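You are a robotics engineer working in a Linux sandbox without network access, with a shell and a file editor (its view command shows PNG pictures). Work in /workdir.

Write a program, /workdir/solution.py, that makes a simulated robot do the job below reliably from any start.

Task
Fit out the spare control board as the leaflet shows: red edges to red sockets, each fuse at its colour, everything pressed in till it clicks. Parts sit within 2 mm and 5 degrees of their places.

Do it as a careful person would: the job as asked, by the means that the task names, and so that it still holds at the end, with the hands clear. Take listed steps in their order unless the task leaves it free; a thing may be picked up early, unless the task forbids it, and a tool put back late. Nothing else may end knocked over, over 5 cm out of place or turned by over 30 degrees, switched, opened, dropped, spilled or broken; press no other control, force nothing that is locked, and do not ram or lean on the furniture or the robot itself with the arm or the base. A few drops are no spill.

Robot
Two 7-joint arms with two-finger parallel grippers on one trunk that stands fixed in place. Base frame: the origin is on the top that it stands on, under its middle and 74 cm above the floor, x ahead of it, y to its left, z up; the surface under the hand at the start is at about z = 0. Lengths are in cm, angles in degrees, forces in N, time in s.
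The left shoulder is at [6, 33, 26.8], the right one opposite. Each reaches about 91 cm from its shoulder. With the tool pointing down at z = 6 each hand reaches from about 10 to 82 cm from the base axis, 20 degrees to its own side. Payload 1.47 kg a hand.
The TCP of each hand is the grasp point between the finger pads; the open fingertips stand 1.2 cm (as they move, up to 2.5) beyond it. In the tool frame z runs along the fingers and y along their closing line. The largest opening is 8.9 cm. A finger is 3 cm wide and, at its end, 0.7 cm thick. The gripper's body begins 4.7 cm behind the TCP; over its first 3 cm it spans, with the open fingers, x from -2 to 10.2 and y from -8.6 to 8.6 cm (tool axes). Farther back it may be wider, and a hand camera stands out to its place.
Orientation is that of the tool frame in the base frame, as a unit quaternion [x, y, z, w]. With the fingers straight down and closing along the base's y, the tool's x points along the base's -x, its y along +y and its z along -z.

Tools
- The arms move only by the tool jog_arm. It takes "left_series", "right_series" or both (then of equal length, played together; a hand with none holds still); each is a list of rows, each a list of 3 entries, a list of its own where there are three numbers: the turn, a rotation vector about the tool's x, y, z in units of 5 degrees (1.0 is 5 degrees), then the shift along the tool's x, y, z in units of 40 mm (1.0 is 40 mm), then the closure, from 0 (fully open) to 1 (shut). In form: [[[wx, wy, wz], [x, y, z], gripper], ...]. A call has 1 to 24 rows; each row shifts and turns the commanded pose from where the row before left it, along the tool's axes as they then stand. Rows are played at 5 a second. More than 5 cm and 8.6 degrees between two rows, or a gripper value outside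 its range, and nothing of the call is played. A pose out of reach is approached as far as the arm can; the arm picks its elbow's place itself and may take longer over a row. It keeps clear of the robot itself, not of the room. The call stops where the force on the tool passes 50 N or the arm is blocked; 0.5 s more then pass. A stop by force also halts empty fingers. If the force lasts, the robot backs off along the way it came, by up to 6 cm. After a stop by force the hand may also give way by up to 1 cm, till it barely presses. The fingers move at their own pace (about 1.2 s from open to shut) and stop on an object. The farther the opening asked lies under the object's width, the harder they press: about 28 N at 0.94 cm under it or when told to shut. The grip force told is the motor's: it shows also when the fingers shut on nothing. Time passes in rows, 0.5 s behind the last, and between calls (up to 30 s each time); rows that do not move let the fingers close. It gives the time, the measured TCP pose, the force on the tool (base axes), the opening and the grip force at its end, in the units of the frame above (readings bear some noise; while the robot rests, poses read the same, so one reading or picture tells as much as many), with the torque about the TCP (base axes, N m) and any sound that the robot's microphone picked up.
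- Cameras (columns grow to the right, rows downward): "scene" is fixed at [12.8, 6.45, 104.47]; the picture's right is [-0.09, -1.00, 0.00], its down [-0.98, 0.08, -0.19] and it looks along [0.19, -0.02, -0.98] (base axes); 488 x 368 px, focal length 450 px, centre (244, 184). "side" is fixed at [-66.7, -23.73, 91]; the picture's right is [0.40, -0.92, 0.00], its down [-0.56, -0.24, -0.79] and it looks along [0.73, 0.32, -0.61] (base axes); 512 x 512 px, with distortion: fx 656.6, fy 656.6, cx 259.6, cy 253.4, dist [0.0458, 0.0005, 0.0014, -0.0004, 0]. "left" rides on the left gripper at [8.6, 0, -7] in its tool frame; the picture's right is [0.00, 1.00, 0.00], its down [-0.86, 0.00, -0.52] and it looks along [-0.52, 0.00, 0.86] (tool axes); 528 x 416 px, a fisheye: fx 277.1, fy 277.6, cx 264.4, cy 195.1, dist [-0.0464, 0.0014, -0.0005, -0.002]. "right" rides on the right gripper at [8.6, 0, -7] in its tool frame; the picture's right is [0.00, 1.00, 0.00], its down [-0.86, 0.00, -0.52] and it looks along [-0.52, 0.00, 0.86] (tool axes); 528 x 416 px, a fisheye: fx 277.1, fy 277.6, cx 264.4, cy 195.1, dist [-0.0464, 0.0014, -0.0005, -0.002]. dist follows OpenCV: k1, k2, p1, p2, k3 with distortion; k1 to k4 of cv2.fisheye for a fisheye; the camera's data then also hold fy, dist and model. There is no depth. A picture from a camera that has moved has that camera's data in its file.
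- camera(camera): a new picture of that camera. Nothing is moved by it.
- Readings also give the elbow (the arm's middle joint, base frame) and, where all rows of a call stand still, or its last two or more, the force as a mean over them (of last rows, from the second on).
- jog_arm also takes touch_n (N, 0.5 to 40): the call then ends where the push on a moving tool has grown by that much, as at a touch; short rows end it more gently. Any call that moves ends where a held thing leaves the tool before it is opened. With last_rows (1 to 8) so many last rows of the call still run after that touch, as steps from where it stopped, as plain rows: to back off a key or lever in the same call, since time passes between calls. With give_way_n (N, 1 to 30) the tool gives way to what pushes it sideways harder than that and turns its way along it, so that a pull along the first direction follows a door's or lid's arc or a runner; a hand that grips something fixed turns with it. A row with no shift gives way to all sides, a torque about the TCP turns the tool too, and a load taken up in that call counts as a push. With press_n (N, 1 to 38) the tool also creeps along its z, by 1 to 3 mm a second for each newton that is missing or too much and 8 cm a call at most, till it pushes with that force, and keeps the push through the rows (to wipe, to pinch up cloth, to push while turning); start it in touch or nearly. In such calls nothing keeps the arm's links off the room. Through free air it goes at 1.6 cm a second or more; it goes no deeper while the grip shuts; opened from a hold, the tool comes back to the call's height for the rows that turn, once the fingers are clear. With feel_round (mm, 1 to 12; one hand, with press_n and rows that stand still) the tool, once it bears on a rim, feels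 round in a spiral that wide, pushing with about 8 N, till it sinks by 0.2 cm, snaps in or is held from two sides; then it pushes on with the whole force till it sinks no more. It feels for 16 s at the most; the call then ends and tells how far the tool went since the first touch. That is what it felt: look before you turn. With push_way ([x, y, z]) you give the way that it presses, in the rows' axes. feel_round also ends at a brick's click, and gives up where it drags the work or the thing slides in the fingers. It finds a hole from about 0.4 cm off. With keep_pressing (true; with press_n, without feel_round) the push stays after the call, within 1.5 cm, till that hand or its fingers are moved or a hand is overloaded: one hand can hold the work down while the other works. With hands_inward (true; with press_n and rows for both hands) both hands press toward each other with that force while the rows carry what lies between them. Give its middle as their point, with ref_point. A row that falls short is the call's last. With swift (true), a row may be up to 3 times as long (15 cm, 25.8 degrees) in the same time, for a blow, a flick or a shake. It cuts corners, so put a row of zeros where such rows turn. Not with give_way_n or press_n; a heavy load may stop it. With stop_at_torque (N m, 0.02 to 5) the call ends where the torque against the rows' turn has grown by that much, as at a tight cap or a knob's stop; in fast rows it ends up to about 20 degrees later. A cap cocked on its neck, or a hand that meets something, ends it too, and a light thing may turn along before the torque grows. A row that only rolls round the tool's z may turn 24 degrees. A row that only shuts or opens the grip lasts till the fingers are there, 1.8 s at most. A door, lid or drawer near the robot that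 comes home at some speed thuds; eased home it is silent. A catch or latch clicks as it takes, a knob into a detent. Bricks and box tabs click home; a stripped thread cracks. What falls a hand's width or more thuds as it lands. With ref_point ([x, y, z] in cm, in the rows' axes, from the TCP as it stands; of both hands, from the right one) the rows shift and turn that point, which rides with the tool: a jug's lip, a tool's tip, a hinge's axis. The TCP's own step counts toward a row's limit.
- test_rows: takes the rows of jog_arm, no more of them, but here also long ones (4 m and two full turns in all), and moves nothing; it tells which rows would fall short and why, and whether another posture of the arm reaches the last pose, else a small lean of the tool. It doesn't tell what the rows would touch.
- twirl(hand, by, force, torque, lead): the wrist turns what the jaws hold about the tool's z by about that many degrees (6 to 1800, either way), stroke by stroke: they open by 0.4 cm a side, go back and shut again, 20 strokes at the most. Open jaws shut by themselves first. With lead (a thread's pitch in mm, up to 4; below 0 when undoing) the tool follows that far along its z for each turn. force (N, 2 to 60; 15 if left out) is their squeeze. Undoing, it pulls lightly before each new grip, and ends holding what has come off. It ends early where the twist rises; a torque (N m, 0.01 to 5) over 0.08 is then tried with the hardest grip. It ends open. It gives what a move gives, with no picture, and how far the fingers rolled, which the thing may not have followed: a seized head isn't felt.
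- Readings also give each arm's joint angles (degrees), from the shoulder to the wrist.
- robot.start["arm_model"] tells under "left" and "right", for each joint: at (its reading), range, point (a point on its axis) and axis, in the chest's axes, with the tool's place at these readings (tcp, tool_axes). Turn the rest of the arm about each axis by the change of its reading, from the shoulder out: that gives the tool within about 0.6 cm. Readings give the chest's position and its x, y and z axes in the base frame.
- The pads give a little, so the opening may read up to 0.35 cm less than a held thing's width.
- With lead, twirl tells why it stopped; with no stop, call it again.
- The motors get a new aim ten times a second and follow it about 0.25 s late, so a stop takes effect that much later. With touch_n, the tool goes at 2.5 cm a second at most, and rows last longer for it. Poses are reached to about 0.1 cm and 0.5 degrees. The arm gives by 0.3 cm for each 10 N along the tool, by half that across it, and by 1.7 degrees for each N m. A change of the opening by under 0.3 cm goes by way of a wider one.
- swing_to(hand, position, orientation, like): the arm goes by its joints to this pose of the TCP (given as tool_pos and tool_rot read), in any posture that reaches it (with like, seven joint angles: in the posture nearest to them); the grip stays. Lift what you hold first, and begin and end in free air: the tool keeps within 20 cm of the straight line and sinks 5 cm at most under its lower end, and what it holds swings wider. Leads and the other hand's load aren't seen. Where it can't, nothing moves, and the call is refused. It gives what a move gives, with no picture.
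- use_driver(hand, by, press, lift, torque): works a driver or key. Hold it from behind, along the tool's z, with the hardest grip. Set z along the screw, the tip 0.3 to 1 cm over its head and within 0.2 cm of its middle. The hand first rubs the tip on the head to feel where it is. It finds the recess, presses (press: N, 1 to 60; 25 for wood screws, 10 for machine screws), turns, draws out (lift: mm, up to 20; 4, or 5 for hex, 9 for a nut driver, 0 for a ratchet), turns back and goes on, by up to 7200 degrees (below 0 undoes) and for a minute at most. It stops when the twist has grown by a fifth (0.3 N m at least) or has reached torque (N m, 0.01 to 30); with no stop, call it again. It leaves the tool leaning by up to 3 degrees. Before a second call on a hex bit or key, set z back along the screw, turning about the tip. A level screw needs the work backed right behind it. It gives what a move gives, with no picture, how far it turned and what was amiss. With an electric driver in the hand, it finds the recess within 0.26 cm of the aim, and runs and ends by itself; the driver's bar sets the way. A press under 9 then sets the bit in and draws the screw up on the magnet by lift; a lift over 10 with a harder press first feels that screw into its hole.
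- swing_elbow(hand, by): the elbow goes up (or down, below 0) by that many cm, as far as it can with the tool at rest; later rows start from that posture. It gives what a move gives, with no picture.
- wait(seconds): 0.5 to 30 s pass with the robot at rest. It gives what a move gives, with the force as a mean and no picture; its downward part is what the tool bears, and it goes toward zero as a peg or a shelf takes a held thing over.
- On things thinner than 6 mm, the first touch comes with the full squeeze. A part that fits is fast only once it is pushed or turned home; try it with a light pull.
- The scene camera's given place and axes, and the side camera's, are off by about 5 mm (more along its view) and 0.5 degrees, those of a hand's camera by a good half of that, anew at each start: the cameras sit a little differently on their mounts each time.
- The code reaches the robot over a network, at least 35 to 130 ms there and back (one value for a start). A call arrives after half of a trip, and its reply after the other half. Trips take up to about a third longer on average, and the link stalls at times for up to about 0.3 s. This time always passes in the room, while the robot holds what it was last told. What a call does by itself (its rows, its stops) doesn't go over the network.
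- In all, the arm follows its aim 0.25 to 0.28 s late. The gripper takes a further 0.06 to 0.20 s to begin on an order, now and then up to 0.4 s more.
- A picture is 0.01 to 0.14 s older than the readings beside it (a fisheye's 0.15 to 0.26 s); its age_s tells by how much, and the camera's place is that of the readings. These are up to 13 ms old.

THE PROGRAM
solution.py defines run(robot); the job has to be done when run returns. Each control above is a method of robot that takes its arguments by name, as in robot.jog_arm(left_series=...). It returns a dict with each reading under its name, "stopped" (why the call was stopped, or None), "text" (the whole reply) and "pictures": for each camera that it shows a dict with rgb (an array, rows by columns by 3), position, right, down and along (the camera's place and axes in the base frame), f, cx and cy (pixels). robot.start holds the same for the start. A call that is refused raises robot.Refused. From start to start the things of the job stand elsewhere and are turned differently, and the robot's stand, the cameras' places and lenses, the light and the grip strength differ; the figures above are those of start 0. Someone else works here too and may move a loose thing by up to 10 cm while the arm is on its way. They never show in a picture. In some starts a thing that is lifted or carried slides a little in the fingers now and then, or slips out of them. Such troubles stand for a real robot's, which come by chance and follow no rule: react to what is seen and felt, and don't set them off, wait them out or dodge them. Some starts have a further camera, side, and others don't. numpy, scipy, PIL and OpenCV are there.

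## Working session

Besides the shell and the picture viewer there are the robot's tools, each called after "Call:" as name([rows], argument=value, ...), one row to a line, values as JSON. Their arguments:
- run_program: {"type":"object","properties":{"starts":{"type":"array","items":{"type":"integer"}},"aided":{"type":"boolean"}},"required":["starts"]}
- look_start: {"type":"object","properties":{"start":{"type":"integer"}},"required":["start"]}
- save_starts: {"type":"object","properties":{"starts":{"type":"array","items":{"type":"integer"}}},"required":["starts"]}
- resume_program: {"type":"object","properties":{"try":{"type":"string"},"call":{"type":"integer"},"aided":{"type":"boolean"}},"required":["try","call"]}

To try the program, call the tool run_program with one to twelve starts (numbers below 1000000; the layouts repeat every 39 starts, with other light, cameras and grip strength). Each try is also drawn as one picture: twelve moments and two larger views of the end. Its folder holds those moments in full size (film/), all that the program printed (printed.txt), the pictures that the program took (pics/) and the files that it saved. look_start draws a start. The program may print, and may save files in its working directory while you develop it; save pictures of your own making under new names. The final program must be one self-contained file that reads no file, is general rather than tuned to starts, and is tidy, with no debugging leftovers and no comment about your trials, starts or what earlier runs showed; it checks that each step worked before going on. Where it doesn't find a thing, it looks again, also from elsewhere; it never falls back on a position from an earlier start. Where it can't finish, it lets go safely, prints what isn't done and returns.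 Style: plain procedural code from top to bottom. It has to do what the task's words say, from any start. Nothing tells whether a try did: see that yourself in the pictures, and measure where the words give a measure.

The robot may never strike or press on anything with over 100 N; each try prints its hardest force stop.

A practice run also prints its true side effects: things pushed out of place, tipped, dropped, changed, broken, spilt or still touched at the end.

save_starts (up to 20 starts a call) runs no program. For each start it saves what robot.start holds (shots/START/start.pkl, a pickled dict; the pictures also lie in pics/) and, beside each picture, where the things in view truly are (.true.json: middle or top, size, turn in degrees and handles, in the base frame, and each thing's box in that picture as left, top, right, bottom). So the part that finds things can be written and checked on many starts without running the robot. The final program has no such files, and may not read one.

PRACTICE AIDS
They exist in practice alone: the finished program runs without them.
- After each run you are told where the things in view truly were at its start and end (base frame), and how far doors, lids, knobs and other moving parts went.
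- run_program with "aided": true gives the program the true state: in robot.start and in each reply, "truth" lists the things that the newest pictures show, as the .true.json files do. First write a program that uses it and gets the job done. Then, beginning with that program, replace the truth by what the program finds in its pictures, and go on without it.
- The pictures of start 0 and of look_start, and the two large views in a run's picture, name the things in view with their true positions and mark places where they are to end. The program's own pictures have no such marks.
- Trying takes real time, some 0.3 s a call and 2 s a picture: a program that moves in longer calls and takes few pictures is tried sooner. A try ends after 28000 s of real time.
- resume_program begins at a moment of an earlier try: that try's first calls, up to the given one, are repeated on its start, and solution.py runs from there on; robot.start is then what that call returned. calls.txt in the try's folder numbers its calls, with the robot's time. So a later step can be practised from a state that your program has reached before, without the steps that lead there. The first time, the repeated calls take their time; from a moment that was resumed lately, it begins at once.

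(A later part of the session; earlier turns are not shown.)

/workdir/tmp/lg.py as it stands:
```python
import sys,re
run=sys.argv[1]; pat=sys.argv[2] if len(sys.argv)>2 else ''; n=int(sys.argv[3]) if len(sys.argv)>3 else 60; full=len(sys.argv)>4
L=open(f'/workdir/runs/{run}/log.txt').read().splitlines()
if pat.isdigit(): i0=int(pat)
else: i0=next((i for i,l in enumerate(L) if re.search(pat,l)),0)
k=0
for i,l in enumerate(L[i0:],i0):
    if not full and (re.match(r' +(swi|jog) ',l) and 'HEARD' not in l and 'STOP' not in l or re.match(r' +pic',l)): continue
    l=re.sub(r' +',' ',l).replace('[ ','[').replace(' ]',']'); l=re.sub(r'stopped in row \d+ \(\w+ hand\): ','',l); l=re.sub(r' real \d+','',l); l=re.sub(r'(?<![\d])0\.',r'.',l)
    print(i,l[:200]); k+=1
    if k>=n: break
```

```bash
cd /workdir && python tmp/lg.py 014_start7 'PLAN red fuse' 90
```

```text
330 PLAN red fuse [28.43 18.08 .24] up [.01 1. .01] [err [-.05 .04 -.03] tilt 90] down right cost 8.60 grip 0,0 lean -1 -> 0 tip [. -.06 1.58] short .00 to [30.69 19. .21]
335  refit red fuse [28.4 18.11 .22] up [. 1. .] [err [-.02 .07 -.05] tilt 90] moved [.03 .04 -.01 .07 .51 -.13] sh .91 fi .75 hue .94 lead .00 g 184 GOOD
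338  refit red fuse [28.43 18.15 .23] up [. 1. .] [err [.02 .04 -.04] tilt 90] moved [.04 -.04 .01 -.02 .01 .09] sh .82 fi .67 hue .94 lead .00 g 87 GOOD
340  at grasp tool off [.06 .01 -.03 -.08 -.21 .05]
346  held change [-. .02 . -.05 -.93 .11] slid .02 sh .67 fi .58 hue .94 lead .00 g 147 GOOD
347  jog r t 382.3 [32.47 19.13 2.66] lean 1 gap 1.87 F [-.7, 1.2, .3] STOP touch
350 PLAN red fuse [31.74 19.15 .26] up [-. 1. .01] [err [.23 -.26 -1.51] tilt 90] FIT right cost 5.54 grip 0,0 lean 62 -> -28 tip [. 1.17 1.06] short .12 to [6.2 -.8 1.75]
356  refit red fuse [31.65 19.14 .21] up [-. 1. .01] [err [.03 .13 -.06] tilt 90] moved [-. .09 -.05 .09 -.07 -.46] sh .86 fi .78 hue .95 lead .00 g 292 GOOD
359  refit red fuse [31.63 19.12 .21] up [-. 1. .01] [err [.01 .15 -.06] tilt 90] moved [-.02 .02 -. -.33 .16 .41] sh .79 fi .66 hue .95 lead .00 g 370 GOOD
361  at grasp tool off [.12 .08 -.06 .13 .16 .04]
368  held change [-.04 .02 -.15 .45 2.07 -.32] slid .15 sh .90 fi .77 hue .95 lead .00 g 423 GOOD
369  over seat: tool off [.03 .08 2.99 -1.77 -.58 .16] board seen [.06 .04 -.01 .06 .03 -.01]
372  held change [-.01 .01 -.02 .3 -5.19 -.16] slid .06 sh .80 fi .71 hue .95 lead .00 g 233 GOOD
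373  over seat: tool off [-.13 -.37 .84 4.94 -.5 -.23] board seen [. .03 .02 .07 -.02 -.04]
376  held change [.01 -. .03 .18 2.03 -.09] slid .02 sh .86 fi .77 hue .95 lead .00 g 283 GOOD
377  over seat: tool off [-.06 .2 1.08 -1.89 . -.1] board seen [.02 .03 .01 .05 -.03 -.04]
378  jog r t 417.5 [6.2 -3.02 5.07] lean 27 gap 1.86 F [1.9, -1.7, 8.0] HEARD snap
379  pushed tool off [-.06 -.05 .03 .33 .3 -.18]
383 SEATED? red fuse [6.13 -.74 2.66] up [. -.04 1.] [err [.07 .09 .09] tilt 1] side .10 height .01 angle 2.5 sh .85 fi .71 hue .95 lead .00 g 251 GOOD
389  identify at [33.2 -.2 .68] [3.8 . . . . . . 2.2 .] blue fuse [33.19 -.47 .28] up [.02 1. .02] [err [.01 .03 -.01] tilt 90] sh .94 fi .79 hue .95 lead .00 g 682 GOOD
390  refit blue fuse [33.2 -.48 .25] up [.01 1. .01] [err [.01 .02 -.03] tilt 90] moved [-. -.01 -.02 .09 .84 -.4] sh .94 fi .78 hue .95 lead .00 g 681 GOOD
391 PLAN blue fuse [33.2 -.48 .25] up [.01 1. .01] [err [.01 .02 -.03] tilt 90] FIT right cost 5.68 grip 0,0 lean 62 -> -27 tip [. 1.29 1.05] short .00 to [6.2 -2.4 1.75]
398  refit blue fuse [33.14 -.49 .24] up [-. 1. .01] [err [-. .08 -.04] tilt 90] moved [-.02 .06 -.01 -.18 .51 .8] sh .86 fi .72 hue .54 lead .00 g 423 GOOD
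401  refit blue fuse [33.14 -.47 .24] up [. 1. .03] [err [.02 .08 -.04] tilt 90] moved [.02 . -.01 -.6 -.45 -.04] sh .87 fi .74 hue .85 lead .00 g 528 GOOD
403  at grasp tool off [-. .14 -.03 -.32 .41 -.21]
411  held change [-.06 .02 -.1 .43 .54 -.25] slid .15 sh .83 fi .86 hue .95 lead .00 g 302 GOOD
412  over seat: tool off [-.06 .08 3.04 -.44 -.6 -.22] board seen [.07 .04 .01 .05 .04 -.03]
415  held change [.01 .01 .02 .36 .56 -.24] slid .01 sh .88 fi .82 hue .95 lead .00 g 286 GOOD
416  over seat: tool off [.09 .12 .96 -.62 -.42 .36] board seen [.06 .06 . .07 .02 -.07]
417  jog r t 464.5 [6.12 -4.99 5.46] lean 28 gap 1.88 F [.8, -.6, 1.4] STOP touch
418  pushed tool off [-.09 -.15 .5 .29 -.32 -.44]
420  held change [-.01 .01 -.07 .24 -4.54 -.11] slid .02 sh .89 fi .80 hue .95 lead .00 g 316 GOOD
424  held change [. -. .01 .16 .32 -.04] slid .00 sh .90 fi .82 hue .95 lead .00 g 344 GOOD
425  over seat: tool off [.01 .09 .98 -.06 .12 -.15] board seen [.03 .04 .01 .04 . -.04]
426  jog r t 471.6 [6.21 -4.68 5.15] lean 24 gap 1.88 F [2.5, -2.4, 7.9] HEARD snap
427  pushed tool off [-.07 -.08 .07 .6 -.05 -.39]
431 SEATED? blue fuse [6.14 -2.29 2.66] up [.01 -.02 1.] [err [.12 .07 -.01] tilt 2] side .12 height .01 angle 1.8 sh .85 fi .73 hue .95 lead .00 g 261 GOOD
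437  identify at [12.8 9.4 .67] [3.2 . 2.7 . .1 . . . 2.7] yellow fuse [13.25 9.17 .45] up [-.01 -.97 -.24] [err [.01 -.01 -.03] tilt 105] sh .86 fi .80 hue .95 lead .00 g 452 GOOD
438  refit yellow fuse [13.26 9.17 .44] up [-. -.97 -.23] [err [. -.01 -.03] tilt 105] moved [-. -. -.01 -.1 -.26 .04] sh .86 fi .80 hue .95 lead .00 g 453 GOOD
439 PLAN yellow fuse [13.26 9.17 .44] up [-. -.97 -.23] [err [. -.01 -.03] tilt 105] down right cost 6.85 grip 0,0 lean 6 -> 20 tip [. -.39 2.76] short .00 to [28.31 16.45 .21]
444  refit yellow fuse [13.29 9.11 .42] up [-. -.97 -.24] [err [-.06 -.04 -.06] tilt 105] moved [-.05 -.03 -.02 -.28 .06 .72] sh .74 fi .70 hue .95 lead .00 g 127 GOOD
447  refit yellow fuse [13.28 9.12 .43] up [. -.97 -.25] [err [-.05 -.04 -.04] tilt 105] moved [-. .01 .02 -.47 .27 -.5] sh .88 fi .81 hue .95 lead .00 g 201 GOOD
449  at grasp tool off [.25 -.19 -.05 .48 .12 .32]
456  held change [-.07 .01 -.01 . -.57 .08] slid .03 sh .37 fi .35 hue .95 lead .00 g 22 bad
457  jog r t 509.8 [29.94 16.71 2.86] lean 20 gap 1.89 F [.6, .1, -.6] STOP touch
460 PLAN yellow fuse [29.17 16.56 .17] up [. -1. -.] [err [-.06 .1 -1.6] tilt 89] FIT right cost 4.00 grip 0,0 lean 50 -> -40 tip [. -1.08 .53] short .00 to [6.2 -4. 1.75]
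466  refit yellow fuse [29.18 16.68 .21] up [-. -1. .01] [err [-.04 .09 -.06] tilt 90] moved [.13 -.01 .03 -.72 -.15 -.13] sh .86 fi .76 hue .94 lead .00 g 326 GOOD
469  refit yellow fuse [29.15 16.68 .21] up [. -1. -.] [err [-.05 .12 -.06] tilt 90] moved [-.01 .03 . .51 .37 .44] sh .84 fi .77 hue .80 lead .00 g 576 GOOD
471  at grasp tool off [.05 .12 -.1 .52 .26 -.29]
478  held change [.09 .02 .11 .08 -10.2 -.04] slid .05 sh .56 fi .48 hue .95 lead .00 g 84 GOOD
479  over seat: tool off [.11 -.52 2.12 10.11 -. .12] board seen [.09 .05 -. -.04 .03 .03]
482  held change [-.2 .01 -.2 .15 8.34 -.13] slid .28 sh .91 fi .83 hue .94 lead .00 g 299 GOOD
483  over seat: tool off [.03 .41 1.53 -8.23 -.32 -.23] board seen [.09 .06 -. .01 .04 -.]
486  held change [-. -. -. .08 .06 -.06] slid .05 sh .80 fi .76 hue .94 lead .00 g 120 GOOD
487  over seat: tool off [. .03 1.08 -.05 -.28 .23] board seen [.12 .05 .01 .02 .07 .01]
488  jog r t 547.3 [6.13 -6.49 4.28] lean 38 gap 1.88 F [-.5, 1.0, -3.7] STOP touch HEARD snap
489  pushed tool off [-.07 -.06 .05 .41 .35 -.64]
493 SEATED? yellow fuse [6.1 -3.71 2.69] up [-.01 .05 1.] [err [.3 .01 .01] tilt 1] side .31 height .04 angle 3.3 sh .95 fi .87 hue .95 lead .00 g 363 GOOD
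499 SEATED? yellow fuse [6.08 -3.9 2.71] up [-.01 .03 1.] [err [.11 .02 .03] tilt 1] side .16 height .05 angle 2.0 sh .89 fi .70 hue .95 lead .00 g 458 GOOD
504  refit terminal block [17.68 -12.65 1.11] up [-.01 .01 1.] [err [-.01 .1 .03] tilt 0] moved [.03 . .01 .03 .39 .59] sh .92 fi .68 hue .95 lead .00 g 663 GOOD
505  identify at [17.6 -12.2 .68] [.7 . . .5 . . . . .1] terminal block [17.75 -12.73 .97] up [.09 -.04 1.] [err [-.08 .04 -.11] tilt 0] sh .84 fi .58 hue .95 lead .00 g 97 GOOD
506  identify at [17.6 -12.2 .68] [.7 . . .5 . . . . .1] radio module [17.67 -12.78 1.04] up [.99 .1 .11] sh .81 fi .38 hue .32 lead -.06 g 33 bad
507 PLAN terminal block [17.68 -12.65 1.11] up [-.01 .01 1.] [err [-.01 .1 .03] tilt 0] FIT right cost .56 grip 0,1 lean -6 -> -5 tip [.12 . 1.37] short .00 to [6.3 2.7 1.57]
512  refit terminal block [17.72 -12.7 1.09] up [-.01 . 1.] [err [-.05 .06 .01] tilt 0] moved [-.04 -.05 -.02 -.45 -.44 .28] sh .88 fi .63 hue .95 lead .00 g 134 GOOD
515  refit terminal block [17.71 -12.71 1.11] up [. -. 1.] [err [-.06 .08 .03] tilt 0] moved [-. .01 .02 -.09 -.37 -.09] sh .88 fi .77 hue .95 lead .00 g 219 GOOD
517  at grasp tool off [.01 -.09 -.08 -.05 .21 -.09]
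523  held change [-.06 .01 .01 .17 .69 .1] slid .04 sh .68 fi .62 hue .95 lead .00 g 69 GOOD
524  over seat: tool off [-.02 . 3.02 .27 -.62 .05] board seen [-.01 .04 .02 -.01 .02 -.]
527  held change [-.08 .01 . .09 -1.35 .04] slid .07 sh .53 fi .27 hue .95 lead .00 g 35 GOOD
528  over seat: tool off [.02 .03 1.27 -.22 1.11 .01] board seen [.01 -.01 .01 .02 .03 -.02]
529  jog r t 594.9 [6.57 2.69 5.38] lean 5 gap 1.29 F [2.2, -.2, 6.0] HEARD snap
530  pushed tool off [-.07 -.06 .02 .42 .49 -.07]
534 SEATED? terminal block [6.25 2.69 2.7] up [-.03 . 1.] [err [-. .08 .03] tilt 0] side .05 height .01 angle 1.5 sh .88 fi .70 hue .95 lead .00 g 126 GOOD
540  identify at [17.6 -1.4 1.2] [3.9 . .3 . .5 . .5 . .2] radio module [17.99 -2.15 1.35] up [-. . 1.] [err [-.01 .03 .08] tilt 0] sh .90 fi .70 hue .70 lead .87 g 528 GOOD
541  refit radio module [18.03 -2.2 1.23] up [. . 1.] [err [-.05 -.02 -.05] tilt 0] moved [-.05 -.04 -.12 -.12 .02 .51] sh .87 fi .54 hue .70 lead .87 g 520 GOOD
542  identify at [18. -3.4 .68] [1.2 . .3 . .4 . . . .2] fan bridge [7.29 -2.45 1.44] up [-.2 -.04 -.98] sh -.87 fi -2.88 hue .05 lead .00 g -334 bad
543 PLAN radio module [18.03 -2.2 1.23] up [. . 1.] [err [-.05 -.02 -.05] tilt 0] FIT right cost 1.72 grip 0,1 lean -14 -> -14 tip [-1.51 . .65] short .00 to [1.7 -2.6 1.8]
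548  refit radio module [17.88 -2.22 1.19] up [-.01 -.01 1.] [err [-.08 .13 -.09] tilt 0] moved [-.03 .15 -.04 .5 .58 -.7] sh .92 fi .72 hue .61 lead .81 g 307 GOOD
551  refit radio module [17.85 -2.19 1.2] up [-.02 -. 1.] [err [-.05 .17 -.08] tilt 0] moved [.03 .05 .01 .74 .01 -.2] sh .87 fi .57 hue .59 lead .81 g 337 GOOD
553  at grasp tool off [.05 .11 -.07 .02 .21 -.11]
560  held change [-.02 .03 -.01 .29 -2.67 .05] slid .02 sh .77 fi .46 hue .42 lead .05 g 338 GOOD
561  over seat: tool off [.13 .02 2.84 .39 2.81 -.26] board seen [. .03 -.01 .06 .09 -.05]
564  held change [.03 .01 -.02 -.01 -.01 .16] slid .03 sh .71 fi .49 hue .50 lead .42 g 274 GOOD
565  over seat: tool off [-.06 -.07 .91 -.07 -.03 -.34] board seen [.01 -. -.02 .05 .1 -.02]
567  pushed tool off [.09 -.05 -.02 .04 .06 .18]
575 SEATED? radio module [1.88 -2.59 2.51] up [-.06 -.01 1.] [err [. .04 .04] tilt 0] side .18 height .00 angle 3.3 sh .89 fi .76 hue .69 lead .85 g 545 GOOD
580  jog r t 661.5 [1.88 -2.43 5.61] lean 0 gap .01 F [.6, -1.1, 2.2] STOP touch
586 SEATED? radio module [1.9 -2.54 2.56] up [. -.01 1.] [err [.06 .01 .08] tilt 0] side .21 height .05 angle .8 sh .94 fi .82 hue .72 lead .96 g 811 GOOD
591  jog r t 682.7 [1.85 -2.53 5.63] lean 0 gap .01 F [-.9, .5, 1.3] STOP touch
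597 SEATED? radio module [1.91 -2.54 2.53] up [-.01 .02 1.] [err [-.05 .1 .06] tilt 0] side .22 height .02 angle 1.1 sh .88 fi .81 hue .72 lead .96 g 1036 GOOD
```

```bash
cd /workdir && python tmp/lg.py 014_start7 598 42
```

```text
605 MOVED leaflet ([56.8, 23.8, 13.3], -90.0) ([55.8, -69.0, 13.3], -90.0)
613 MOVED leaflet ([55.8, -69.0, 13.3], -90.0) ([56.8, 23.8, 13.3], -90.0)
627  identify at [2. -1.4 2.24] [1.2 . .3 .2 .3 . .3 . .2] radio module [2.05 -2.83 3.38] up [.95 .18 .26] [err [-.33 -.04 .9] tilt 0] sh .54 fi .18 hue .51 lead .55 g 473 bad
630 MOVED leaflet ([56.8, 23.8, 13.3], -90.0) ([55.8, -69.0, 13.3], -90.0)
634 MOVED leaflet ([55.8, -69.0, 13.3], -90.0) ([56.8, 23.8, 13.3], -90.0)
638  identify at [2.4 -2.2 2.24] [1.3 . .5 . .5 . .1 . .4] radio module [1.96 -2.54 2.45] up [-.05 . 1.] [err [-.04 .05 -.02] tilt 0] sh .87 fi .70 hue .68 lead .96 g 485 GOOD
639  identify at [2.4 -2.2 2.24] [1.3 . .5 . .5 . .1 . .4] fan bridge [2.19 -.63 1.25] up [-.01 -.24 -.97] sh .21 fi -.41 hue .05 lead .00 g 67 bad
640  refit radio module [1.97 -2.54 2.46] up [-.02 . 1.] [err [-.04 .04 -.02] tilt 0] moved [-. -.04 . -1.98 .19 .47] sh .87 fi .68 hue .68 lead .96 g 487 GOOD
641  identify at [.4 2.2 2.23] [.4 .2 . . . .2 . . .] host module [-1.98 2.74 1.14] up [-.03 -.08 -1.] sh -.01 fi .33 hue .05 lead .14 g 0 bad
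642 PLAN radio module [1.97 -2.54 2.46] up [-.02 . 1.] [err [-.04 .04 -.02] tilt 0] FIT right cost 1.51 grip 0,1 lean 6 -> 5 tip [.22 . .34] short .00 to [1.7 -2.6 1.8]
649  refit radio module [1.97 -2.52 2.47] up [.02 -. 1.] [err [-.02 .04 -.01] tilt 0] moved [.02 -.03 .01 -2.39 .05 -.28] sh .93 fi .90 hue .76 lead .92 g 863 GOOD
652  refit radio module [1.97 -2.56 2.48] up [.02 . 1.] [err [-.06 .04 .] tilt 0] moved [-.04 -. .02 .04 -.12 .23] sh .91 fi .87 hue .78 lead .93 g 955 GOOD
654  at grasp tool off [.08 -.05 -.05 .1 .33 .17]
660  held change [-.08 .02 -.01 .22 -.3 .15] slid .06 sh .84 fi .80 hue .79 lead .91 g 453 GOOD
661  over seat: tool off [-.01 .02 2.73 -.38 -.49 -.19] board seen [.04 .06 .04 .04 .01 .02]
664  held change [-.01 . -.01 .03 -.37 -.1] slid .01 sh .88 fi .82 hue .79 lead .91 g 508 GOOD
665  over seat: tool off [.1 .03 .99 -.11 -.37 .42] board seen [.05 .04 .03 .01 .02 .03]
666  jog r t 800.3 [2.27 -2.57 4.81] lean 6 gap 2.81 F [.5, -3.5, 2.1] STOP touch
667  pushed tool off [.17 .01 .22 .47 -.1 -.17]
675 SEATED? radio module [1.68 -2.54 2.83] up [-.02 .01 1.] [err [-.04 .03 .05] tilt 2] side .07 height .32 angle 1.5 sh .87 fi .79 hue .75 lead .97 g 893 GOOD
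680  jog r t 821.0 [1.76 -2.54 5.62] lean 0 gap .01 F [-.2, -.1, 1.8] STOP touch HEARD snap
686 SEATED? radio module [1.73 -2.54 2.72] up [.12 .02 .99] [err [-.04 -.02 .24] tilt 0] side .07 height .21 angle 6.8 sh .88 fi .62 hue .66 lead .95 g 549 GOOD
691  jog r t 843.5 [1.78 -2.61 5.62] lean 1 gap .01 F [.1, .1, .5] STOP touch
697 SEATED? radio module [1.68 -2.54 2.53] up [-. .01 1.] [err [-.04 .04 .06] tilt 0] side .07 height .02 angle .6 sh .89 fi .81 hue .72 lead .96 g 1096 GOOD
698 PLAN host module [25.58 -13.82 1.03] up [-.01 .01 1.] [err [-.05 . .04] tilt 0] FIT right cost 1.84 grip 1,0 lean 5 -> 5 tip [. -.09 1.46] short .00 to [-3.9 -2.6 1.8]
703  refit host module [25.53 -13.84 1.05] up [.02 -. 1.] [err [-.07 .05 .06] tilt 0] moved [.01 .06 .02 .83 -1.58 -.53] sh .85 fi .49 hue .90 lead .51 g 734 GOOD
706  refit host module [25.49 -13.82 1.05] up [.01 . 1.] [err [-.06 .09 .06] tilt 0] moved [-. .04 . -.12 .72 -.28] sh .79 fi .21 hue .89 lead .41 g 583 GOOD
708  at grasp tool off [.08 -.17 .14 .42 .08 -.09]
714  held change [.01 .02 -. -.09 .56 .03] slid .02 sh .58 fi .10 hue .86 lead .54 g 248 bad
715  over seat: tool off [.17 -.14 2.77 -.63 -.12 -.11] board seen [-. .06 -.01 .05 .05 -.04]
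718  held change [-.01 .02 -.01 .11 -.27 .45] slid .02 sh .63 fi .19 hue .86 lead .54 g 276 bad
719  over seat: tool off [.03 .13 .85 .4 .29 -.04] board seen [. .06 -. .04 .03 -.03]
720  jog r t 883.5 [-3.92 -2.33 6.28] lean 5 gap 3.39 F [.3, -.6, .6] STOP touch
721  pushed tool off [-.01 .08 .44 .13 -.66 -.13]
723  held change [.13 .01 -.12 .38 1.32 .75] slid .02 sh .67 fi .24 hue .86 lead .63 g 344 GOOD
727  held change [.01 -. -.01 .15 -.12 .08] slid .00 sh .63 fi .25 hue .86 lead .55 g 291 GOOD
728  over seat: tool off [-.16 -.14 1. .07 .08 .09] board seen [.03 .05 -.01 .05 .05 -.04]
729  jog r t 890.4 [-3.88 -2.23 6.41] lean 4 gap 3.39 F [-.4, .9, -.1] STOP touch
730  pushed tool off [-.03 .1 .72 -.02 -.09 .07]
732  held change [-.15 . .14 .06 -1.49 .09] slid .01 sh .67 fi .21 hue .86 lead .55 g 322 GOOD
736  held change [.02 . -.03 -.05 -.1 -.] slid .02 sh .66 fi .23 hue .86 lead .48 g 304 GOOD
737  over seat: tool off [-.08 -.02 .93 .27 .1 -.01] board seen [.03 .05 -.02 .05 .05 -.03]
```

```bash
cd /workdir && grep -h "left the tool" runs/014_*/log.txt | cut -c1-150; python tmp/lg.py 014_start2 'PLAN red fuse' 200 | grep -v "refit.*GOOD\|identify.*bad" | head -60
```

```text
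     swi l t 126.5 [-1.09 11.63  8.98] lean 5 gap 0.0 F [0.9, 2.0, 0.4] dq 85 STOP stopped (left hand): the held thing left the tool  real 194
     swi l t 346.7 [ 2.69  2.46 11.25] lean 15 gap 0.04 F [-0.7, -0.4, 0.0] dq 0 STOP stopped (left hand): the held thing left the tool  real 574
     jog l t 347.5 [ 2.69  2.46 11.25] lean 15 gap 0.04 F [0.6, -0.2, 0.6]  STOP stopped in row 1 (left hand): the held thing left the tool  real 575
     swi l t 576.1 [ 25.07 -47.24   7.  ] lean 56 gap 0.0 F [-2.0, -2.1, 0.6] dq 15 STOP stopped (left hand): the held thing left the tool HEARD thud,
     jog l t 1171.6 [ 6.06 -2.06  6.79] lean 22 gap 0.0 F [0.1, 0.3, 0.5]  STOP stopped in row 1 (left hand): the held thing left the tool  real 1878
500 PLAN red fuse [19.57 9.85 .24] up [.01 -1. .01] [err [.09 -.02 -.04] tilt 90] down right cost 10.15 grip 0,0 lean -5 -> -5 tip [. -.06 -.28] short .00 to [-4.7 -12.08 .26]
510  at grasp tool off [.06 .03 .05 .27 -.19 -.32]
516  held change [.06 -.05 -. -.04 4.4 -.29] slid .02 sh .67 fi .59 hue .95 lead .00 g 140 GOOD
517  jog r t 745.1 [-4.84 -12.2 3.] lean 9 gap 1.9 F [.3, .2, .4] STOP touch
520 PLAN red fuse [-5.66 -12.35 .37] up [. -1. .01] [err [-.17 .11 -1.35] tilt 90] FIT left cost 6.17 grip 0,0 lean 62 -> -28 tip [. -1.12 1.01] short .27 to [6.2 -.8 1.75]
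530  refit red fuse [-5.67 -12.33 .25] up [-. -1. -.] moved [. -. -.01 -.28 .45 -.12] sh -.58 fi -2.00 hue .05 lead .00 g -16 bad
539  identify at [-14. -7.8 .71] [3.6 . . . .4 . 2.4 . .] red fuse [-13.99 -8. .11] up [.02 1. .03] [err [.01 -.11 -.2] tilt 90] sh .94 fi .71 hue .95 lead .00 g 589 GOOD
541 PLAN red fuse [-14. -7.98 .17] up [.01 1. -.03] [err [.02 -.11 -.14] tilt 90] FIT left cost 8.31 grip 0,0 lean 63 -> -29 tip [. 1.28 1.02] short .29 to [6.2 -.8 1.75]
551  at grasp tool off [.03 -. -.05 -.19 -.11 .27]
558  held change [.01 .02 . .78 -1.96 -.64] slid .02 sh .84 fi .69 hue .95 lead .00 g 223 GOOD
559  over seat: tool off [.14 .05 2.75 -1.88 1.04 -.16] board seen [.01 -.08 -.02 .04 .12 -.04]
562  held change [. .01 .01 -.04 -1.1 .11] slid .03 sh .75 fi .64 hue .95 lead .00 g 171 GOOD
563  over seat: tool off [. .17 .85 -1.02 .08 .01] board seen [-.01 -.02 -.01 -.04 .1 -.02]
564  jog l t 810.3 [6.12 1.51 5.08] lean 26 gap 1.86 F [.3, .0, 7.9] HEARD snap
565  pushed tool off [-.01 .02 .01 -.5 .2 .04]
569 SEATED? red fuse [6.17 -.77 2.66] up [.01 -.03 1.] [err [-. -.05 -.04] tilt 1] side .04 height .00 angle 1.8 sh .81 fi .68 hue .95 lead .00 g 203 GOOD
575  identify at [29.2 9.8 .69] [3.6 . . . . . . 2.3 .] blue fuse [28.74 9.62 .] up [-.01 -1. .09] [err [-.07 -.03 -.29] tilt 90] sh .93 fi .60 hue .95 lead .00 g 631 GOOD
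577 PLAN blue fuse [28.78 9.64 .17] up [-. -1. .05] [err [-.09 -.07 -.12] tilt 90] down left cost 13.46 grip 1,2 lean -3 -> 0 tip [-.3 .06 .91] short .00 to [-24.5 -10.96 .25]
587  at grasp tool off [.05 .01 -.15 -.11 -.3 -.04]
594  held change [.07 .04 -. .09 1.7 -.04] slid .05 sh .90 fi .85 hue .95 lead .00 g 293 GOOD
595  jog l t 854.0 [-23.47 -10.55 2.62] lean 1 gap 1.84 F [.0, .2, 1.0] STOP touch
598 PLAN blue fuse [-23.54 -10.86 .29] up [. -1. -.] [err [.06 -.14 -1.42] tilt 90] FIT right cost 7.34 grip 0,0 lean 62 -> -29 tip [. -1.22 1.] short .22 to [6.2 -2.4 1.75]
612  at grasp tool off [.06 -.15 -.16 .19 .41 -.1]
619  held change [-.04 -.07 -.07 -.59 -3.41 .22] slid .06 sh .84 fi .78 hue .25 lead .00 g 378 bad
620  over seat: tool off [-.01 -.22 2.87 3.36 .45 .11] board seen [.1 -.1 -. .05 .01 -.05]
623  held change [.04 -.01 .07 -.08 6.88 .04] slid .01 sh .91 fi .84 hue .06 lead .00 g 365 bad
624  over seat: tool off [.05 .5 1.21 -6.64 .32 -.48] board seen [.08 -.11 -.01 .03 -.01 -.06]
627  held change [-. -. . . -.61 -.05] slid .05 sh .87 fi .81 hue .05 lead .00 g 213 bad
628  over seat: tool off [.04 -.06 .92 .44 .04 .14] board seen [.08 -.11 -. .06 -.02 -.07]
630  pushed tool off [-.03 -.18 .26 .35 .11 -.13]
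638 SEATED? blue fuse [6.1 -2.37 3.] up [-.02 .04 1.] [err [.02 -.06 .1] tilt 3] side .10 height .35 angle 2.6 sh .77 fi .52 hue .95 lead .00 g 241 GOOD
643  jog r t 917.1 [6.12 -2.54 5.96] lean 0 gap .0 F [.9, 1.0, 2.3] STOP touch HEARD snap
649 SEATED? blue fuse [6.1 -2.32 2.68] up [-.02 .02 1.] [err [.06 .01 .07] tilt 1] side .13 height .02 angle 1.5 sh .79 fi .54 hue .95 lead .00 g 247 GOOD
655 PLAN yellow fuse [23.25 12. .25] up [.01 1. .] [err [-.01 -.04 -.04] tilt 90] down left cost 13.13 grip 0,0 lean 0 -> 0 tip [. -.05 1.] short .00 to [-16.74 -9.52 .25]
668  at grasp tool off [.06 .01 -.01 -.23 .1 -.06]
676  held change [.03 .03 -. .01 2.1 -.06] slid .04 sh .66 fi .63 hue .94 lead .00 g 56 GOOD
677  jog l t 964.8 [-17.63 -9.63 2.71] lean 2 gap 1.89 F [.3, .2, .5] STOP touch
680 PLAN yellow fuse [-17.59 -9.65 .21] up [-. 1. -.] [err [.09 -.3 -1.6] tilt 90] FIT left cost 10.49 grip 0,0 lean 63 -> -28 tip [. 1.25 1.03] short .07 to [6.2 -4. 1.75]
691  at grasp tool off [.11 -.02 -.09 -.23 -.03 -.26]
698  held change [.01 .02 .02 .36 -.72 -.24] slid .03 sh .81 fi .73 hue .95 lead .00 g 133 GOOD
699  over seat: tool off [.04 -.03 2.94 -.75 .42 -.1] board seen [.08 -.11 -.02 . .03 .03]
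702  held change [-.02 .01 -.03 .32 -3.27 -.2] slid .00 sh .85 fi .80 hue .95 lead .00 g 138 GOOD
703  over seat: tool off [.02 .27 .97 -2.85 .75 .37] board seen [.09 -.12 -.02 .02 .09 .06]
706  held change [. . . . .6 .02] slid .01 sh .86 fi .82 hue .95 lead .00 g 144 GOOD
707  over seat: tool off [-.02 -.08 1.02 .6 -.06 .03] board seen [.09 -.12 .01 .02 .06 .02]
708  jog l t 999.6 [6.1 -1.6 5.9] lean 24 gap 1.86 F [1.8, .2, 1.9] STOP touch
709  pushed tool off [-.04 .09 .88 .3 -.15 -.04]
711  held change [-.5 .01 .5 .3 2.75 -.25] slid .01 sh .86 fi .79 hue .95 lead .00 g 125 GOOD
712  jog l t 1001.6 [6.11 -1.74 6.08] lean 24 gap 1.86 F [1.2, -.3, 1.8] STOP touch
715  held change [-.02 -. -.03 -.08 -4.2 .04] slid .01 sh .88 fi .80 hue .95 lead .00 g 134 GOOD
716  over seat: tool off [.06 .11 .72 -4.69 -.21 -.02] board seen [.08 -.17 -.02 -.03 .09 .03]
717  jog l t 1006.5 [6.08 -.91 5.97] lean 23 gap 1.86 F [1.1, -1.1, .3] STOP touch
718  pushed tool off [-.06 .19 .69 .24 .16 .02]
720  held change [-.12 -. .15 -.02 2.4 .01] slid .05 sh .81 fi .77 hue .95 lead .00 g 66 GOOD
721  jog l t 1008.4 [6.07 -1.02 6.22] lean 23 gap 1.86 F [-3.3, 1.8, 4.1] STOP touch
722  jog l t 1010.6 [5.91 -1.09 10.01] lean 23 gap 1.86 F [.2, .3, .5] HEARD pop
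728  held change [.03 .04 .08 -.1 -13.68 .29] slid .23 sh .48 fi .40 hue .58 lead .00 g 164 bad
729  jog l t 1023.4 [-20.64 -10.59 3.31] lean 76 gap 1.86 F [-.8, .0, 1.5] STOP touch
732 PLAN yellow fuse [-17.55 -9.71 1.05] up [-.01 1. .05] [err [-.08 -.28 -1.46] tilt 93] FIT left cost 6.49 grip 0,0 lean 61 -> -26 tip [. .46 1.37] short .05 to [6.2 -4. 1.75]
737  refit yellow fuse [-17.42 -9.77 1.04] up [-. 1. -.] [err [-.11 .07 .74] tilt 90] moved [-.1 -.06 .04 -2.26 1.48 2.05] sh .45 fi .25 hue .63 lead .00 g 172 bad
```

```bash
cd /workdir && python tmp/lg.py 014_start2 738 200 | grep -v "refit.*GOOD\|identify.*bad" | head -32; echo; python tmp/lg.py 014_start14 'PLAN red fuse' 200 | grep -v "refit.*GOOD\|identify.*bad\|at grasp" | head -50
```

```text
749  identify at [24. 18.6 .67] [6.6 . .6 5.4 . . . . .8] terminal block [23.88 18.68 .86] up [-. .02 1.] [err [.06 -.03 -.21] tilt 0] sh .92 fi .67 hue .94 lead .00 g 969 GOOD
761  identify at [-17.6 -9.4 .71] [3.4 . 2.8 . .1 . . . 2.8] yellow fuse [-17.38 -9.55 .01] up [-. -1. .03] [err [.02 -.11 -.3] tilt 90] sh .85 fi .70 hue .95 lead .00 g 347 GOOD
764 PLAN yellow fuse [-17.51 -9.54 .21] up [-.01 -1. -.01] [err [.11 -.03 -.09] tilt 90] FIT left cost 10.92 grip 0,0 lean 60 -> -30 tip [. -1.2 .98] short .30 to [6.2 -4. 1.75]
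775  at grasp tool off [-.06 .01 .08 -.08 -.1 -.05]
782  held change [.01 .03 .01 .17 -1.35 -.16] slid .03 sh .81 fi .72 hue .95 lead .00 g 142 GOOD
783  over seat: tool off [.08 .06 2.88 -.89 .42 .05] board seen [.08 -.13 -.04 . .07 .01]
786  held change [-.02 . -.02 .01 -2.54 -.06] slid .02 sh .78 fi .79 hue .95 lead .00 g 122 GOOD
787  over seat: tool off [-.04 .12 .97 -2.93 -.1 -.04] board seen [.07 -.1 -.03 -.04 .09 .08]
788  jog l t 1097.7 [6.18 -1.19 5.82] lean 26 gap 1.88 F [-.7, -.1, .9] STOP touch
789  pushed tool off [. .34 .76 .48 -.3 .1]
791  held change [-.34 . .29 .35 -1.35 -.33] slid .02 sh .85 fi .74 hue .95 lead .00 g 130 GOOD
792  jog l t 1099.7 [6.16 -1.3 5.89] lean 26 gap 1.88 F [-.8, .0, .4] STOP touch
795  held change [.02 .01 .03 -.1 2.2 .07] slid .02 sh .86 fi .79 hue .95 lead .00 g 149 GOOD
796  over seat: tool off [. .05 1.11 1.94 .12 .28] board seen [.09 -.13 -.03 .03 .07 .05]
797  jog l t 1105.1 [6.13 -.97 5.6] lean 27 gap 1.88 F [1.3, -.7, 1.0] STOP touch
798  pushed tool off [-.03 .05 .44 .44 -.35 -.02]
800  held change [.06 . -.24 .01 -9.69 -.01] slid .06 sh .88 fi .64 hue .95 lead .00 g 135 GOOD
801  jog l t 1107.1 [6.14 -1.11 5.86] lean 27 gap 1.88 F [.0, .8, 4.8] STOP touch
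804  held change [.05 -.01 .09 -.18 5.7 .07] slid .03 sh .67 fi .53 hue .95 lead .00 g 66 GOOD
805  over seat: tool off [-.02 -.25 .82 5.72 .06 -.08] board seen [.04 -.09 .02 .02 .01 .02]
812  held change [.04 .03 .07 .71 2.84 .3] slid .06 sh .91 fi .78 hue .49 lead .00 g 930 GOOD
813  jog l t 1124.5 [-19.25 -11.24 2.78] lean 62 gap 1.88 F [-.2, -.1, .8] STOP touch
816 PLAN yellow fuse [-17.39 -9.55 .14] up [-. -1. .03] [err [.02 -.2 -1.76] tilt 97] FIT left cost 12.08 grip 0,0 lean 63 -> -25 tip [. -1.3 1.08] short .01 to [6.2 -4. 1.75]
826  at grasp tool off [-.1 .05 -.03 .08 -.18 .05]
833  held change [.01 .04 .02 -.63 -1.89 .62] slid .04 sh .87 fi .71 hue .95 lead .00 g 202 GOOD
834  over seat: tool off [.02 .01 2.9 -1.96 -.6 -.46] board seen [.05 -.11 -.01 -.01 .04 .05]
837  held change [-.01 .02 -.02 .25 -1.32 -.07] slid .01 sh .85 fi .75 hue .95 lead .00 g 154 GOOD
838  over seat: tool off [.02 .12 .97 -1.32 .05 .] board seen [.08 -.12 -. .03 .03 .02]
839  jog l t 1155.1 [6.18 -1.67 5.88] lean 21 gap 1.89 F [.8, -.9, .6] STOP touch
840  pushed tool off [-. .05 .62 .38 -.08 -.03]
842  held change [-. . .03 -.11 .34 .15] slid .02 sh .88 fi .81 hue .95 lead .00 g 109 GOOD
843  jog l t 1157.1 [6.18 -1.9 6.09] lean 21 gap 1.89 F [.3, .8, 4.0] STOP touch

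525 PLAN red fuse [19.9 -4.67 1.15] up [.01 -.92 -.38] [err [-. -.04 -.03] tilt 111] down left cost 10.52 grip 0,0 lean 3 -> 25 tip [. -.51 2.59] short .00 to [-19.24 -9.31 .22]
542  held change [.11 -.01 .01 .03 -.57 -.11] slid .08 sh .70 fi .59 hue .95 lead .00 g 87 GOOD
543  jog l t 723.0 [-20.41 -10.02 3.37] lean 26 gap 1.85 F [.2, .4, .8] STOP touch
546 PLAN red fuse [-19.95 -9.76 .63] up [-. -1. -.] [err [-.06 -.01 -.75] tilt 73] FIT left cost 5.25 grip 0,0 lean 62 -> -28 tip [. -.82 1.2] short .06 to [6.2 -.8 1.75]
568  identify at [-20. -9.8 .68] [3.5 . . . .4 . 2.3 . .] red fuse [-19.95 -9.73 .15] up [.03 -1. .04] [err [-.04 -.04 -.13] tilt 90] sh .92 fi .80 hue .95 lead .00 g 561 GOOD
570 PLAN red fuse [-19.97 -9.72 .18] up [.01 -1. -.01] [err [-.02 -.03 -.09] tilt 90] FIT left cost 7.62 grip 0,0 lean 62 -> -28 tip [. -1.25 1.09] short .17 to [6.2 -.8 1.75]
587  held change [-. -.01 -. -.2 1.82 .08] slid .01 sh .89 fi .85 hue .95 lead .00 g 378 GOOD
588  over seat: tool off [.01 -.19 2.88 1.93 -.1 -.05] board seen [.1 -.04 -.01 .04 .1 -.08]
591  held change [.01 -.02 .02 .07 1.58 -.17] slid .01 sh .88 fi .81 hue .95 lead .00 g 343 GOOD
592  over seat: tool off [-.1 -.05 1.11 1.46 .37 .04] board seen [.05 -.05 -.01 . .11 -.05]
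593  jog l t 788.0 [6.28 1.9 5.2] lean 32 gap 1.87 F [1.0, -1.4, .3] STOP touch
594  pushed tool off [.05 .07 .3 -.17 -.25 .13]
602 SEATED? red fuse [6.31 -.78 2.88] up [.01 -.01 1.] [err [-.03 -.01 -.1] tilt 1] side .12 height .23 angle .9 sh .73 fi .50 hue .95 lead .00 g 186 GOOD
607  jog l t 809.9 [6.23 -.44 5.94] lean 0 gap .01 F [-.2, .6, .9] STOP touch HEARD snap
613 SEATED? red fuse [6.26 -.78 2.56] up [.02 . 1.] [err [. .03 -.03] tilt 0] side .07 height -.10 angle 1.4 sh .78 fi .52 hue .95 lead .00 g 273 GOOD
618  identify at [22.4 .2 1.2] [2.9 . . . . . . 2.5 .] blue fuse [22.37 .37 .78] up [.02 -1. .] [err [. -.05 -.1] tilt 90] sh .89 fi .74 hue .94 lead .00 g 283 GOOD
620 PLAN blue fuse [22.36 .36 .75] up [. -1. .01] [err [-. -.04 -.14] tilt 90] down left cost 11.39 grip 1,2 lean -1 -> 0 tip [-.87 .12 .91] short .01 to [-18.04 -8.11 .22]
629  jog l t 838.6 [23.29 -.27 3.1] lean 0 gap 2.56 F [-.5, .2, 1.1] STOP touch
637  held change [-.1 . -. -.01 2.66 .15] slid .07 sh .88 fi .76 hue .94 lead .00 g 266 GOOD
638  jog l t 852.1 [-18.43 -9.25 2.65] lean 3 gap 1.85 F [.9, .2, -.7] STOP touch
641 PLAN blue fuse [-18.87 -8.55 .2] up [-.01 -1. -.] [err [.22 .07 -1.58] tilt 89] FIT left cost 8.11 grip 0,0 lean 62 -> -28 tip [. -1.26 1.04] short .09 to [6.2 -2.4 1.75]
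647  refit blue fuse [-19.02 -8.44 .24] up [. -1. .03] [err [.01 .1 -.04] tilt 90] moved [.19 .03 .01 1.54 -.82 .39] sh .78 fi .66 hue .35 lead .00 g 421 bad
656  identify at [4. 8.2 .68] [6.6 . .7 5.3 . . . . 1.] terminal block [3.96 8.12 1.04] up [-.03 .03 1.] [err [.01 .05 -.04] tilt 0] sh .94 fi .73 hue .94 lead .00 g 657 GOOD
658  identify at [6.4 4.2 2.24] [1.3 . . .9 . . . . .] terminal block [6.03 1.6 1.68] up [.66 -.74 -.11] sh .58 fi .22 hue .49 lead .00 g 423 GOOD
677  identify at [11.6 13.8 .68] [5.7 . .1 . .4 . .6 . .] radio module [11.51 14.04 .62] up [. -.01 1.] [err [.05 .03 -.06] tilt 0] sh .87 fi .67 hue .74 lead .85 g 719 GOOD
685  identify at [-19.2 -8.6 .68] [3.6 . . . . . . 2.2 .] blue fuse [-18.98 -8.42 .2] up [.01 1. .01] [err [-.01 .05 -.08] tilt 90] sh .91 fi .78 hue .95 lead .00 g 652 GOOD
687 PLAN blue fuse [-18.98 -8.42 .22] up [.01 1. -.01] [err [-. .05 -.06] tilt 90] FIT left cost 8.10 grip 0,0 lean 61 -> -29 tip [. 1.24 1.] short .21 to [6.2 -2.4 1.75]
693  refit blue fuse [-19.02 -8.44 .23] up [-. 1. .03] [err [.01 .1 -.05] tilt 90] moved [.04 .04 -.01 1.85 -.79 1.59] sh .82 fi .69 hue .26 lead .00 g 478 bad
702  identify at [-19.2 -8.2 .68] [3.6 . . . . . . 2.3 .] blue fuse [-18.99 -8.4 .18] up [.01 -1. .04] [err [.02 .05 -.1] tilt 90] sh .94 fi .75 hue .94 lead .00 g 828 GOOD
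704 PLAN blue fuse [-18.99 -8.39 .21] up [. -1. -.01] [err [.02 .04 -.07] tilt 90] FIT left cost 8.52 grip 0,0 lean 62 -> -29 tip [. -1.25 1.01] short .15 to [6.2 -2.4 1.75]
710  refit blue fuse [-19.03 -8.45 .24] up [-. -1. .02] [err [.01 .11 -.04] tilt 90] moved [-.01 .06 . 1.74 -.17 .27] sh .76 fi .62 hue .33 lead .00 g 392 bad
719  identify at [-19.2 -8.2 .68] [3.6 . . . . . . 2.3 .] blue fuse [-18.96 -8.4 .18] up [.01 -1. .04] [err [-. .03 -.1] tilt 90] sh .94 fi .76 hue .94 lead .00 g 828 GOOD
721 PLAN blue fuse [-18.96 -8.39 .2] up [. -1. -.01] [err [. .02 -.08] tilt 90] FIT left cost 9.71 grip 0,0 lean 62 -> -28 tip [. -1.32 1.05] short .01 to [6.2 -2.4 1.75]
727  refit blue fuse [-19.01 -8.43 .23] up [-. -1. .02] [err [.02 .08 -.05] tilt 90] moved [.01 .06 . 1.42 -.07 -.01] sh .83 fi .73 hue .33 lead .00 g 482 bad
736  identify at [-19.2 -8.2 .68] [3.6 . . . . . . 2.3 .] blue fuse [-18.97 -8.38 .17] up [.02 -1. .05] [err [.01 .02 -.11] tilt 90] sh .94 fi .76 hue .94 lead .00 g 840 GOOD
738 PLAN blue fuse [-18.96 -8.38 .21] up [.01 -1. -.01] [err [.01 .01 -.07] tilt 90] FIT left cost 9.23 grip 0,0 lean 63 -> -27 tip [. -1.26 1.04] short .13 to [6.2 -2.4 1.75]
755  held change [-. .01 -.01 -.15 3.71 .25] slid .02 sh .88 fi .83 hue .95 lead .00 g 406 GOOD
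756  over seat: tool off [-.01 -.29 3.08 3.96 .14 .17] board seen [.07 -.09 .01 .13 .16 -.04]
759  held change [-.01 . -.01 -.13 -1.12 .18] slid .01 sh .87 fi .85 hue .59 lead .00 g 314 GOOD
760  over seat: tool off [.08 .18 .92 -1.3 -.09 -.17] board seen [.08 -.07 -.01 -. .11 -.03]
761  jog l t 1017.6 [6.27 .42 5.7] lean 31 gap 1.89 F [.7, .4, 1.7] STOP touch
762  pushed tool off [.08 .24 .79 -.44 -.38 -.18]
764  held change [-.14 . .3 .07 4.55 -.08] slid .00 sh .94 fi .90 hue .81 lead .00 g 368 GOOD
765  jog l t 1019.5 [6.29 .46 5.9] lean 30 gap 1.89 F [-1.2, -1.1, 3.6] STOP touch
768  held change [-.07 -. -.11 -.15 -6.47 .1] slid .11 sh .86 fi .81 hue .26 lead .00 g 291 bad
769  over seat: tool off [.06 .39 .77 -6.27 -.46 -.13] board seen [.08 -.05 -.02 .02 .09 -.03]
772  held change [-.02 . -.03 -.02 -2.59 -.03] slid .01 sh .86 fi .77 hue .77 lead .00 g 297 GOOD
773  over seat: tool off [.01 .19 .81 -2.78 -.17 .39] board seen [.09 -.05 .02 .11 .13 -.04]
774  jog l t 1026.7 [6.05 .29 5.65] lean 26 gap 1.94 F [.0, -.6, .8] STOP touch
775  pushed tool off [-.13 .07 .49 -.2 .29 .04]
```

```bash
cd /workdir && grep -c "left the tool" runs/014_*/log.txt; grep -n "MOVED" runs/014_start2/log.txt | head -3; n=$(grep -n MOVED runs/014_start2/log.txt | head -1 | cut -d: -f1); python tmp/lg.py 014_start2 $((n-16)) 17 f; grep -n "REFUSED" runs/014_*/log.txt | cut -c1-140 | head
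```

```text
runs/014_start0/log.txt:4
runs/014_start14/log.txt:0
runs/014_start2/log.txt:1
runs/014_start7/log.txt:0
404:MOVED leaflet ([53.3, -3.6, 13.3], -135.0) ([54.2, -4.0, 13.3], -133.0)
411:MOVED leaflet ([54.2, -4.0, 13.3], -133.0) ([55.1, -1.9, 13.3], -134.0)
415:MOVED leaflet ([55.1, -1.9, 13.3], -134.0) ([55.0, -1.9, 13.3], -134.0)
388  swi l t 569.4 [17.5 15.44 13.82] lean 28 gap .02 F [.0, -.5, .3] dq 1
389  pic 89 left
390  swi l t 572.2 [7.53 2.94 9.1] lean 8 gap .02 F [-.2, .1, -.1] dq 1
391  swi l t 575.3 [-34.4 -23.05 17.67] lean 4 gap .02 F [-.1, -.1, -.3] dq 3
392  swi l t 578.4 [-8.48 -69.5 27.51] lean 0 gap .02 F [.8, -.4, -.5] dq 4
393  swi r t 580.0 [18.68 21.21 16.04] lean 6 gap .0 F [-.3, -.4, .5] dq 3
394  swi r t 581.1 [16.35 21.68 15.1] lean 15 gap .0 F [.7, .0, -.2] dq 1
395  pic 90 right
396  swi r t 585.7 [23.41 17.65 9.84] lean 6 gap .0 F [-.4, .0, -.4] dq 2
397  swi r t 587.8 [22.08 15.05 13.47] lean 14 gap .0 F [-1.1, -.4, -.7] dq 1
398  swi r t 591.3 [18.05 23.64 20.23] lean 28 gap .0 F [-.8, -.2, -.4] dq 1
399  pic 91 right
400  swi r t 594.9 [21.06 20.52 22.68] lean 22 gap .0 F [-.1, 1.3, .4] dq 0
401  swi r t 597.3 [23.68 24.56 23.45] lean 8 gap .0 F [.5, .9, -.2] dq 1
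402  swi r t 599.8 [16.86 30.72 23.14] lean 15 gap .0 F [-.2, -.3, .3] dq 1
403 MOVED leaflet ([53.3, -3.6, 13.3], -135.0) ([54.2, -4.0, 13.3], -133.0)
404  pic 92 right
runs/014_start0/log.txt:325:REFUSED [-29.79  25.92   5.2  111.27  43.84  47.49  65.6 ] it found no way there; nothing moved
runs/014_start0/log.txt:326:REFUSED [-25.47  25.88   0.34 111.02  46.13  48.75  64.29] it found no way there; nothing moved
runs/014_start0/log.txt:327:REFUSED [-23.67  25.91  -1.68 110.92  47.06  49.29  63.77] it found no way there; nothing moved
runs/014_start0/log.txt:329:REFUSED [-10.32  27.05 -16.92 110.16  53.85  53.66  60.14] it found no way there; nothing moved
runs/014_start0/log.txt:353:REFUSED [-14.04  22.77   1.19 118.24  56.63  26.44  85.43] it found no way there; nothing moved
runs/014_start0/log.txt:354:REFUSED [-11.95  22.8   -1.09 118.11  57.74  27.08  84.8 ] it found no way there; nothing moved
runs/014_start0/log.txt:355:REFUSED [-29.92  23.58  18.25 119.47  46.85  21.79  91.4 ] it found no way there; nothing moved
runs/014_start0/log.txt:356:REFUSED [-52.64  28.81  41.33 121.97  22.38  15.56 108.41] it found no way there; nothing moved
runs/014_start14/log.txt:209:REFUSED [-64.39   8.28  11.24 134.05  27.25  65.03  31.9 ] it found no way there; nothing moved
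runs/014_start14/log.txt:806:REFUSED [  -0.53  -24.31   16.33  165.25 -127.42  -23.98  -75.57] it found no way there; nothing moved
```

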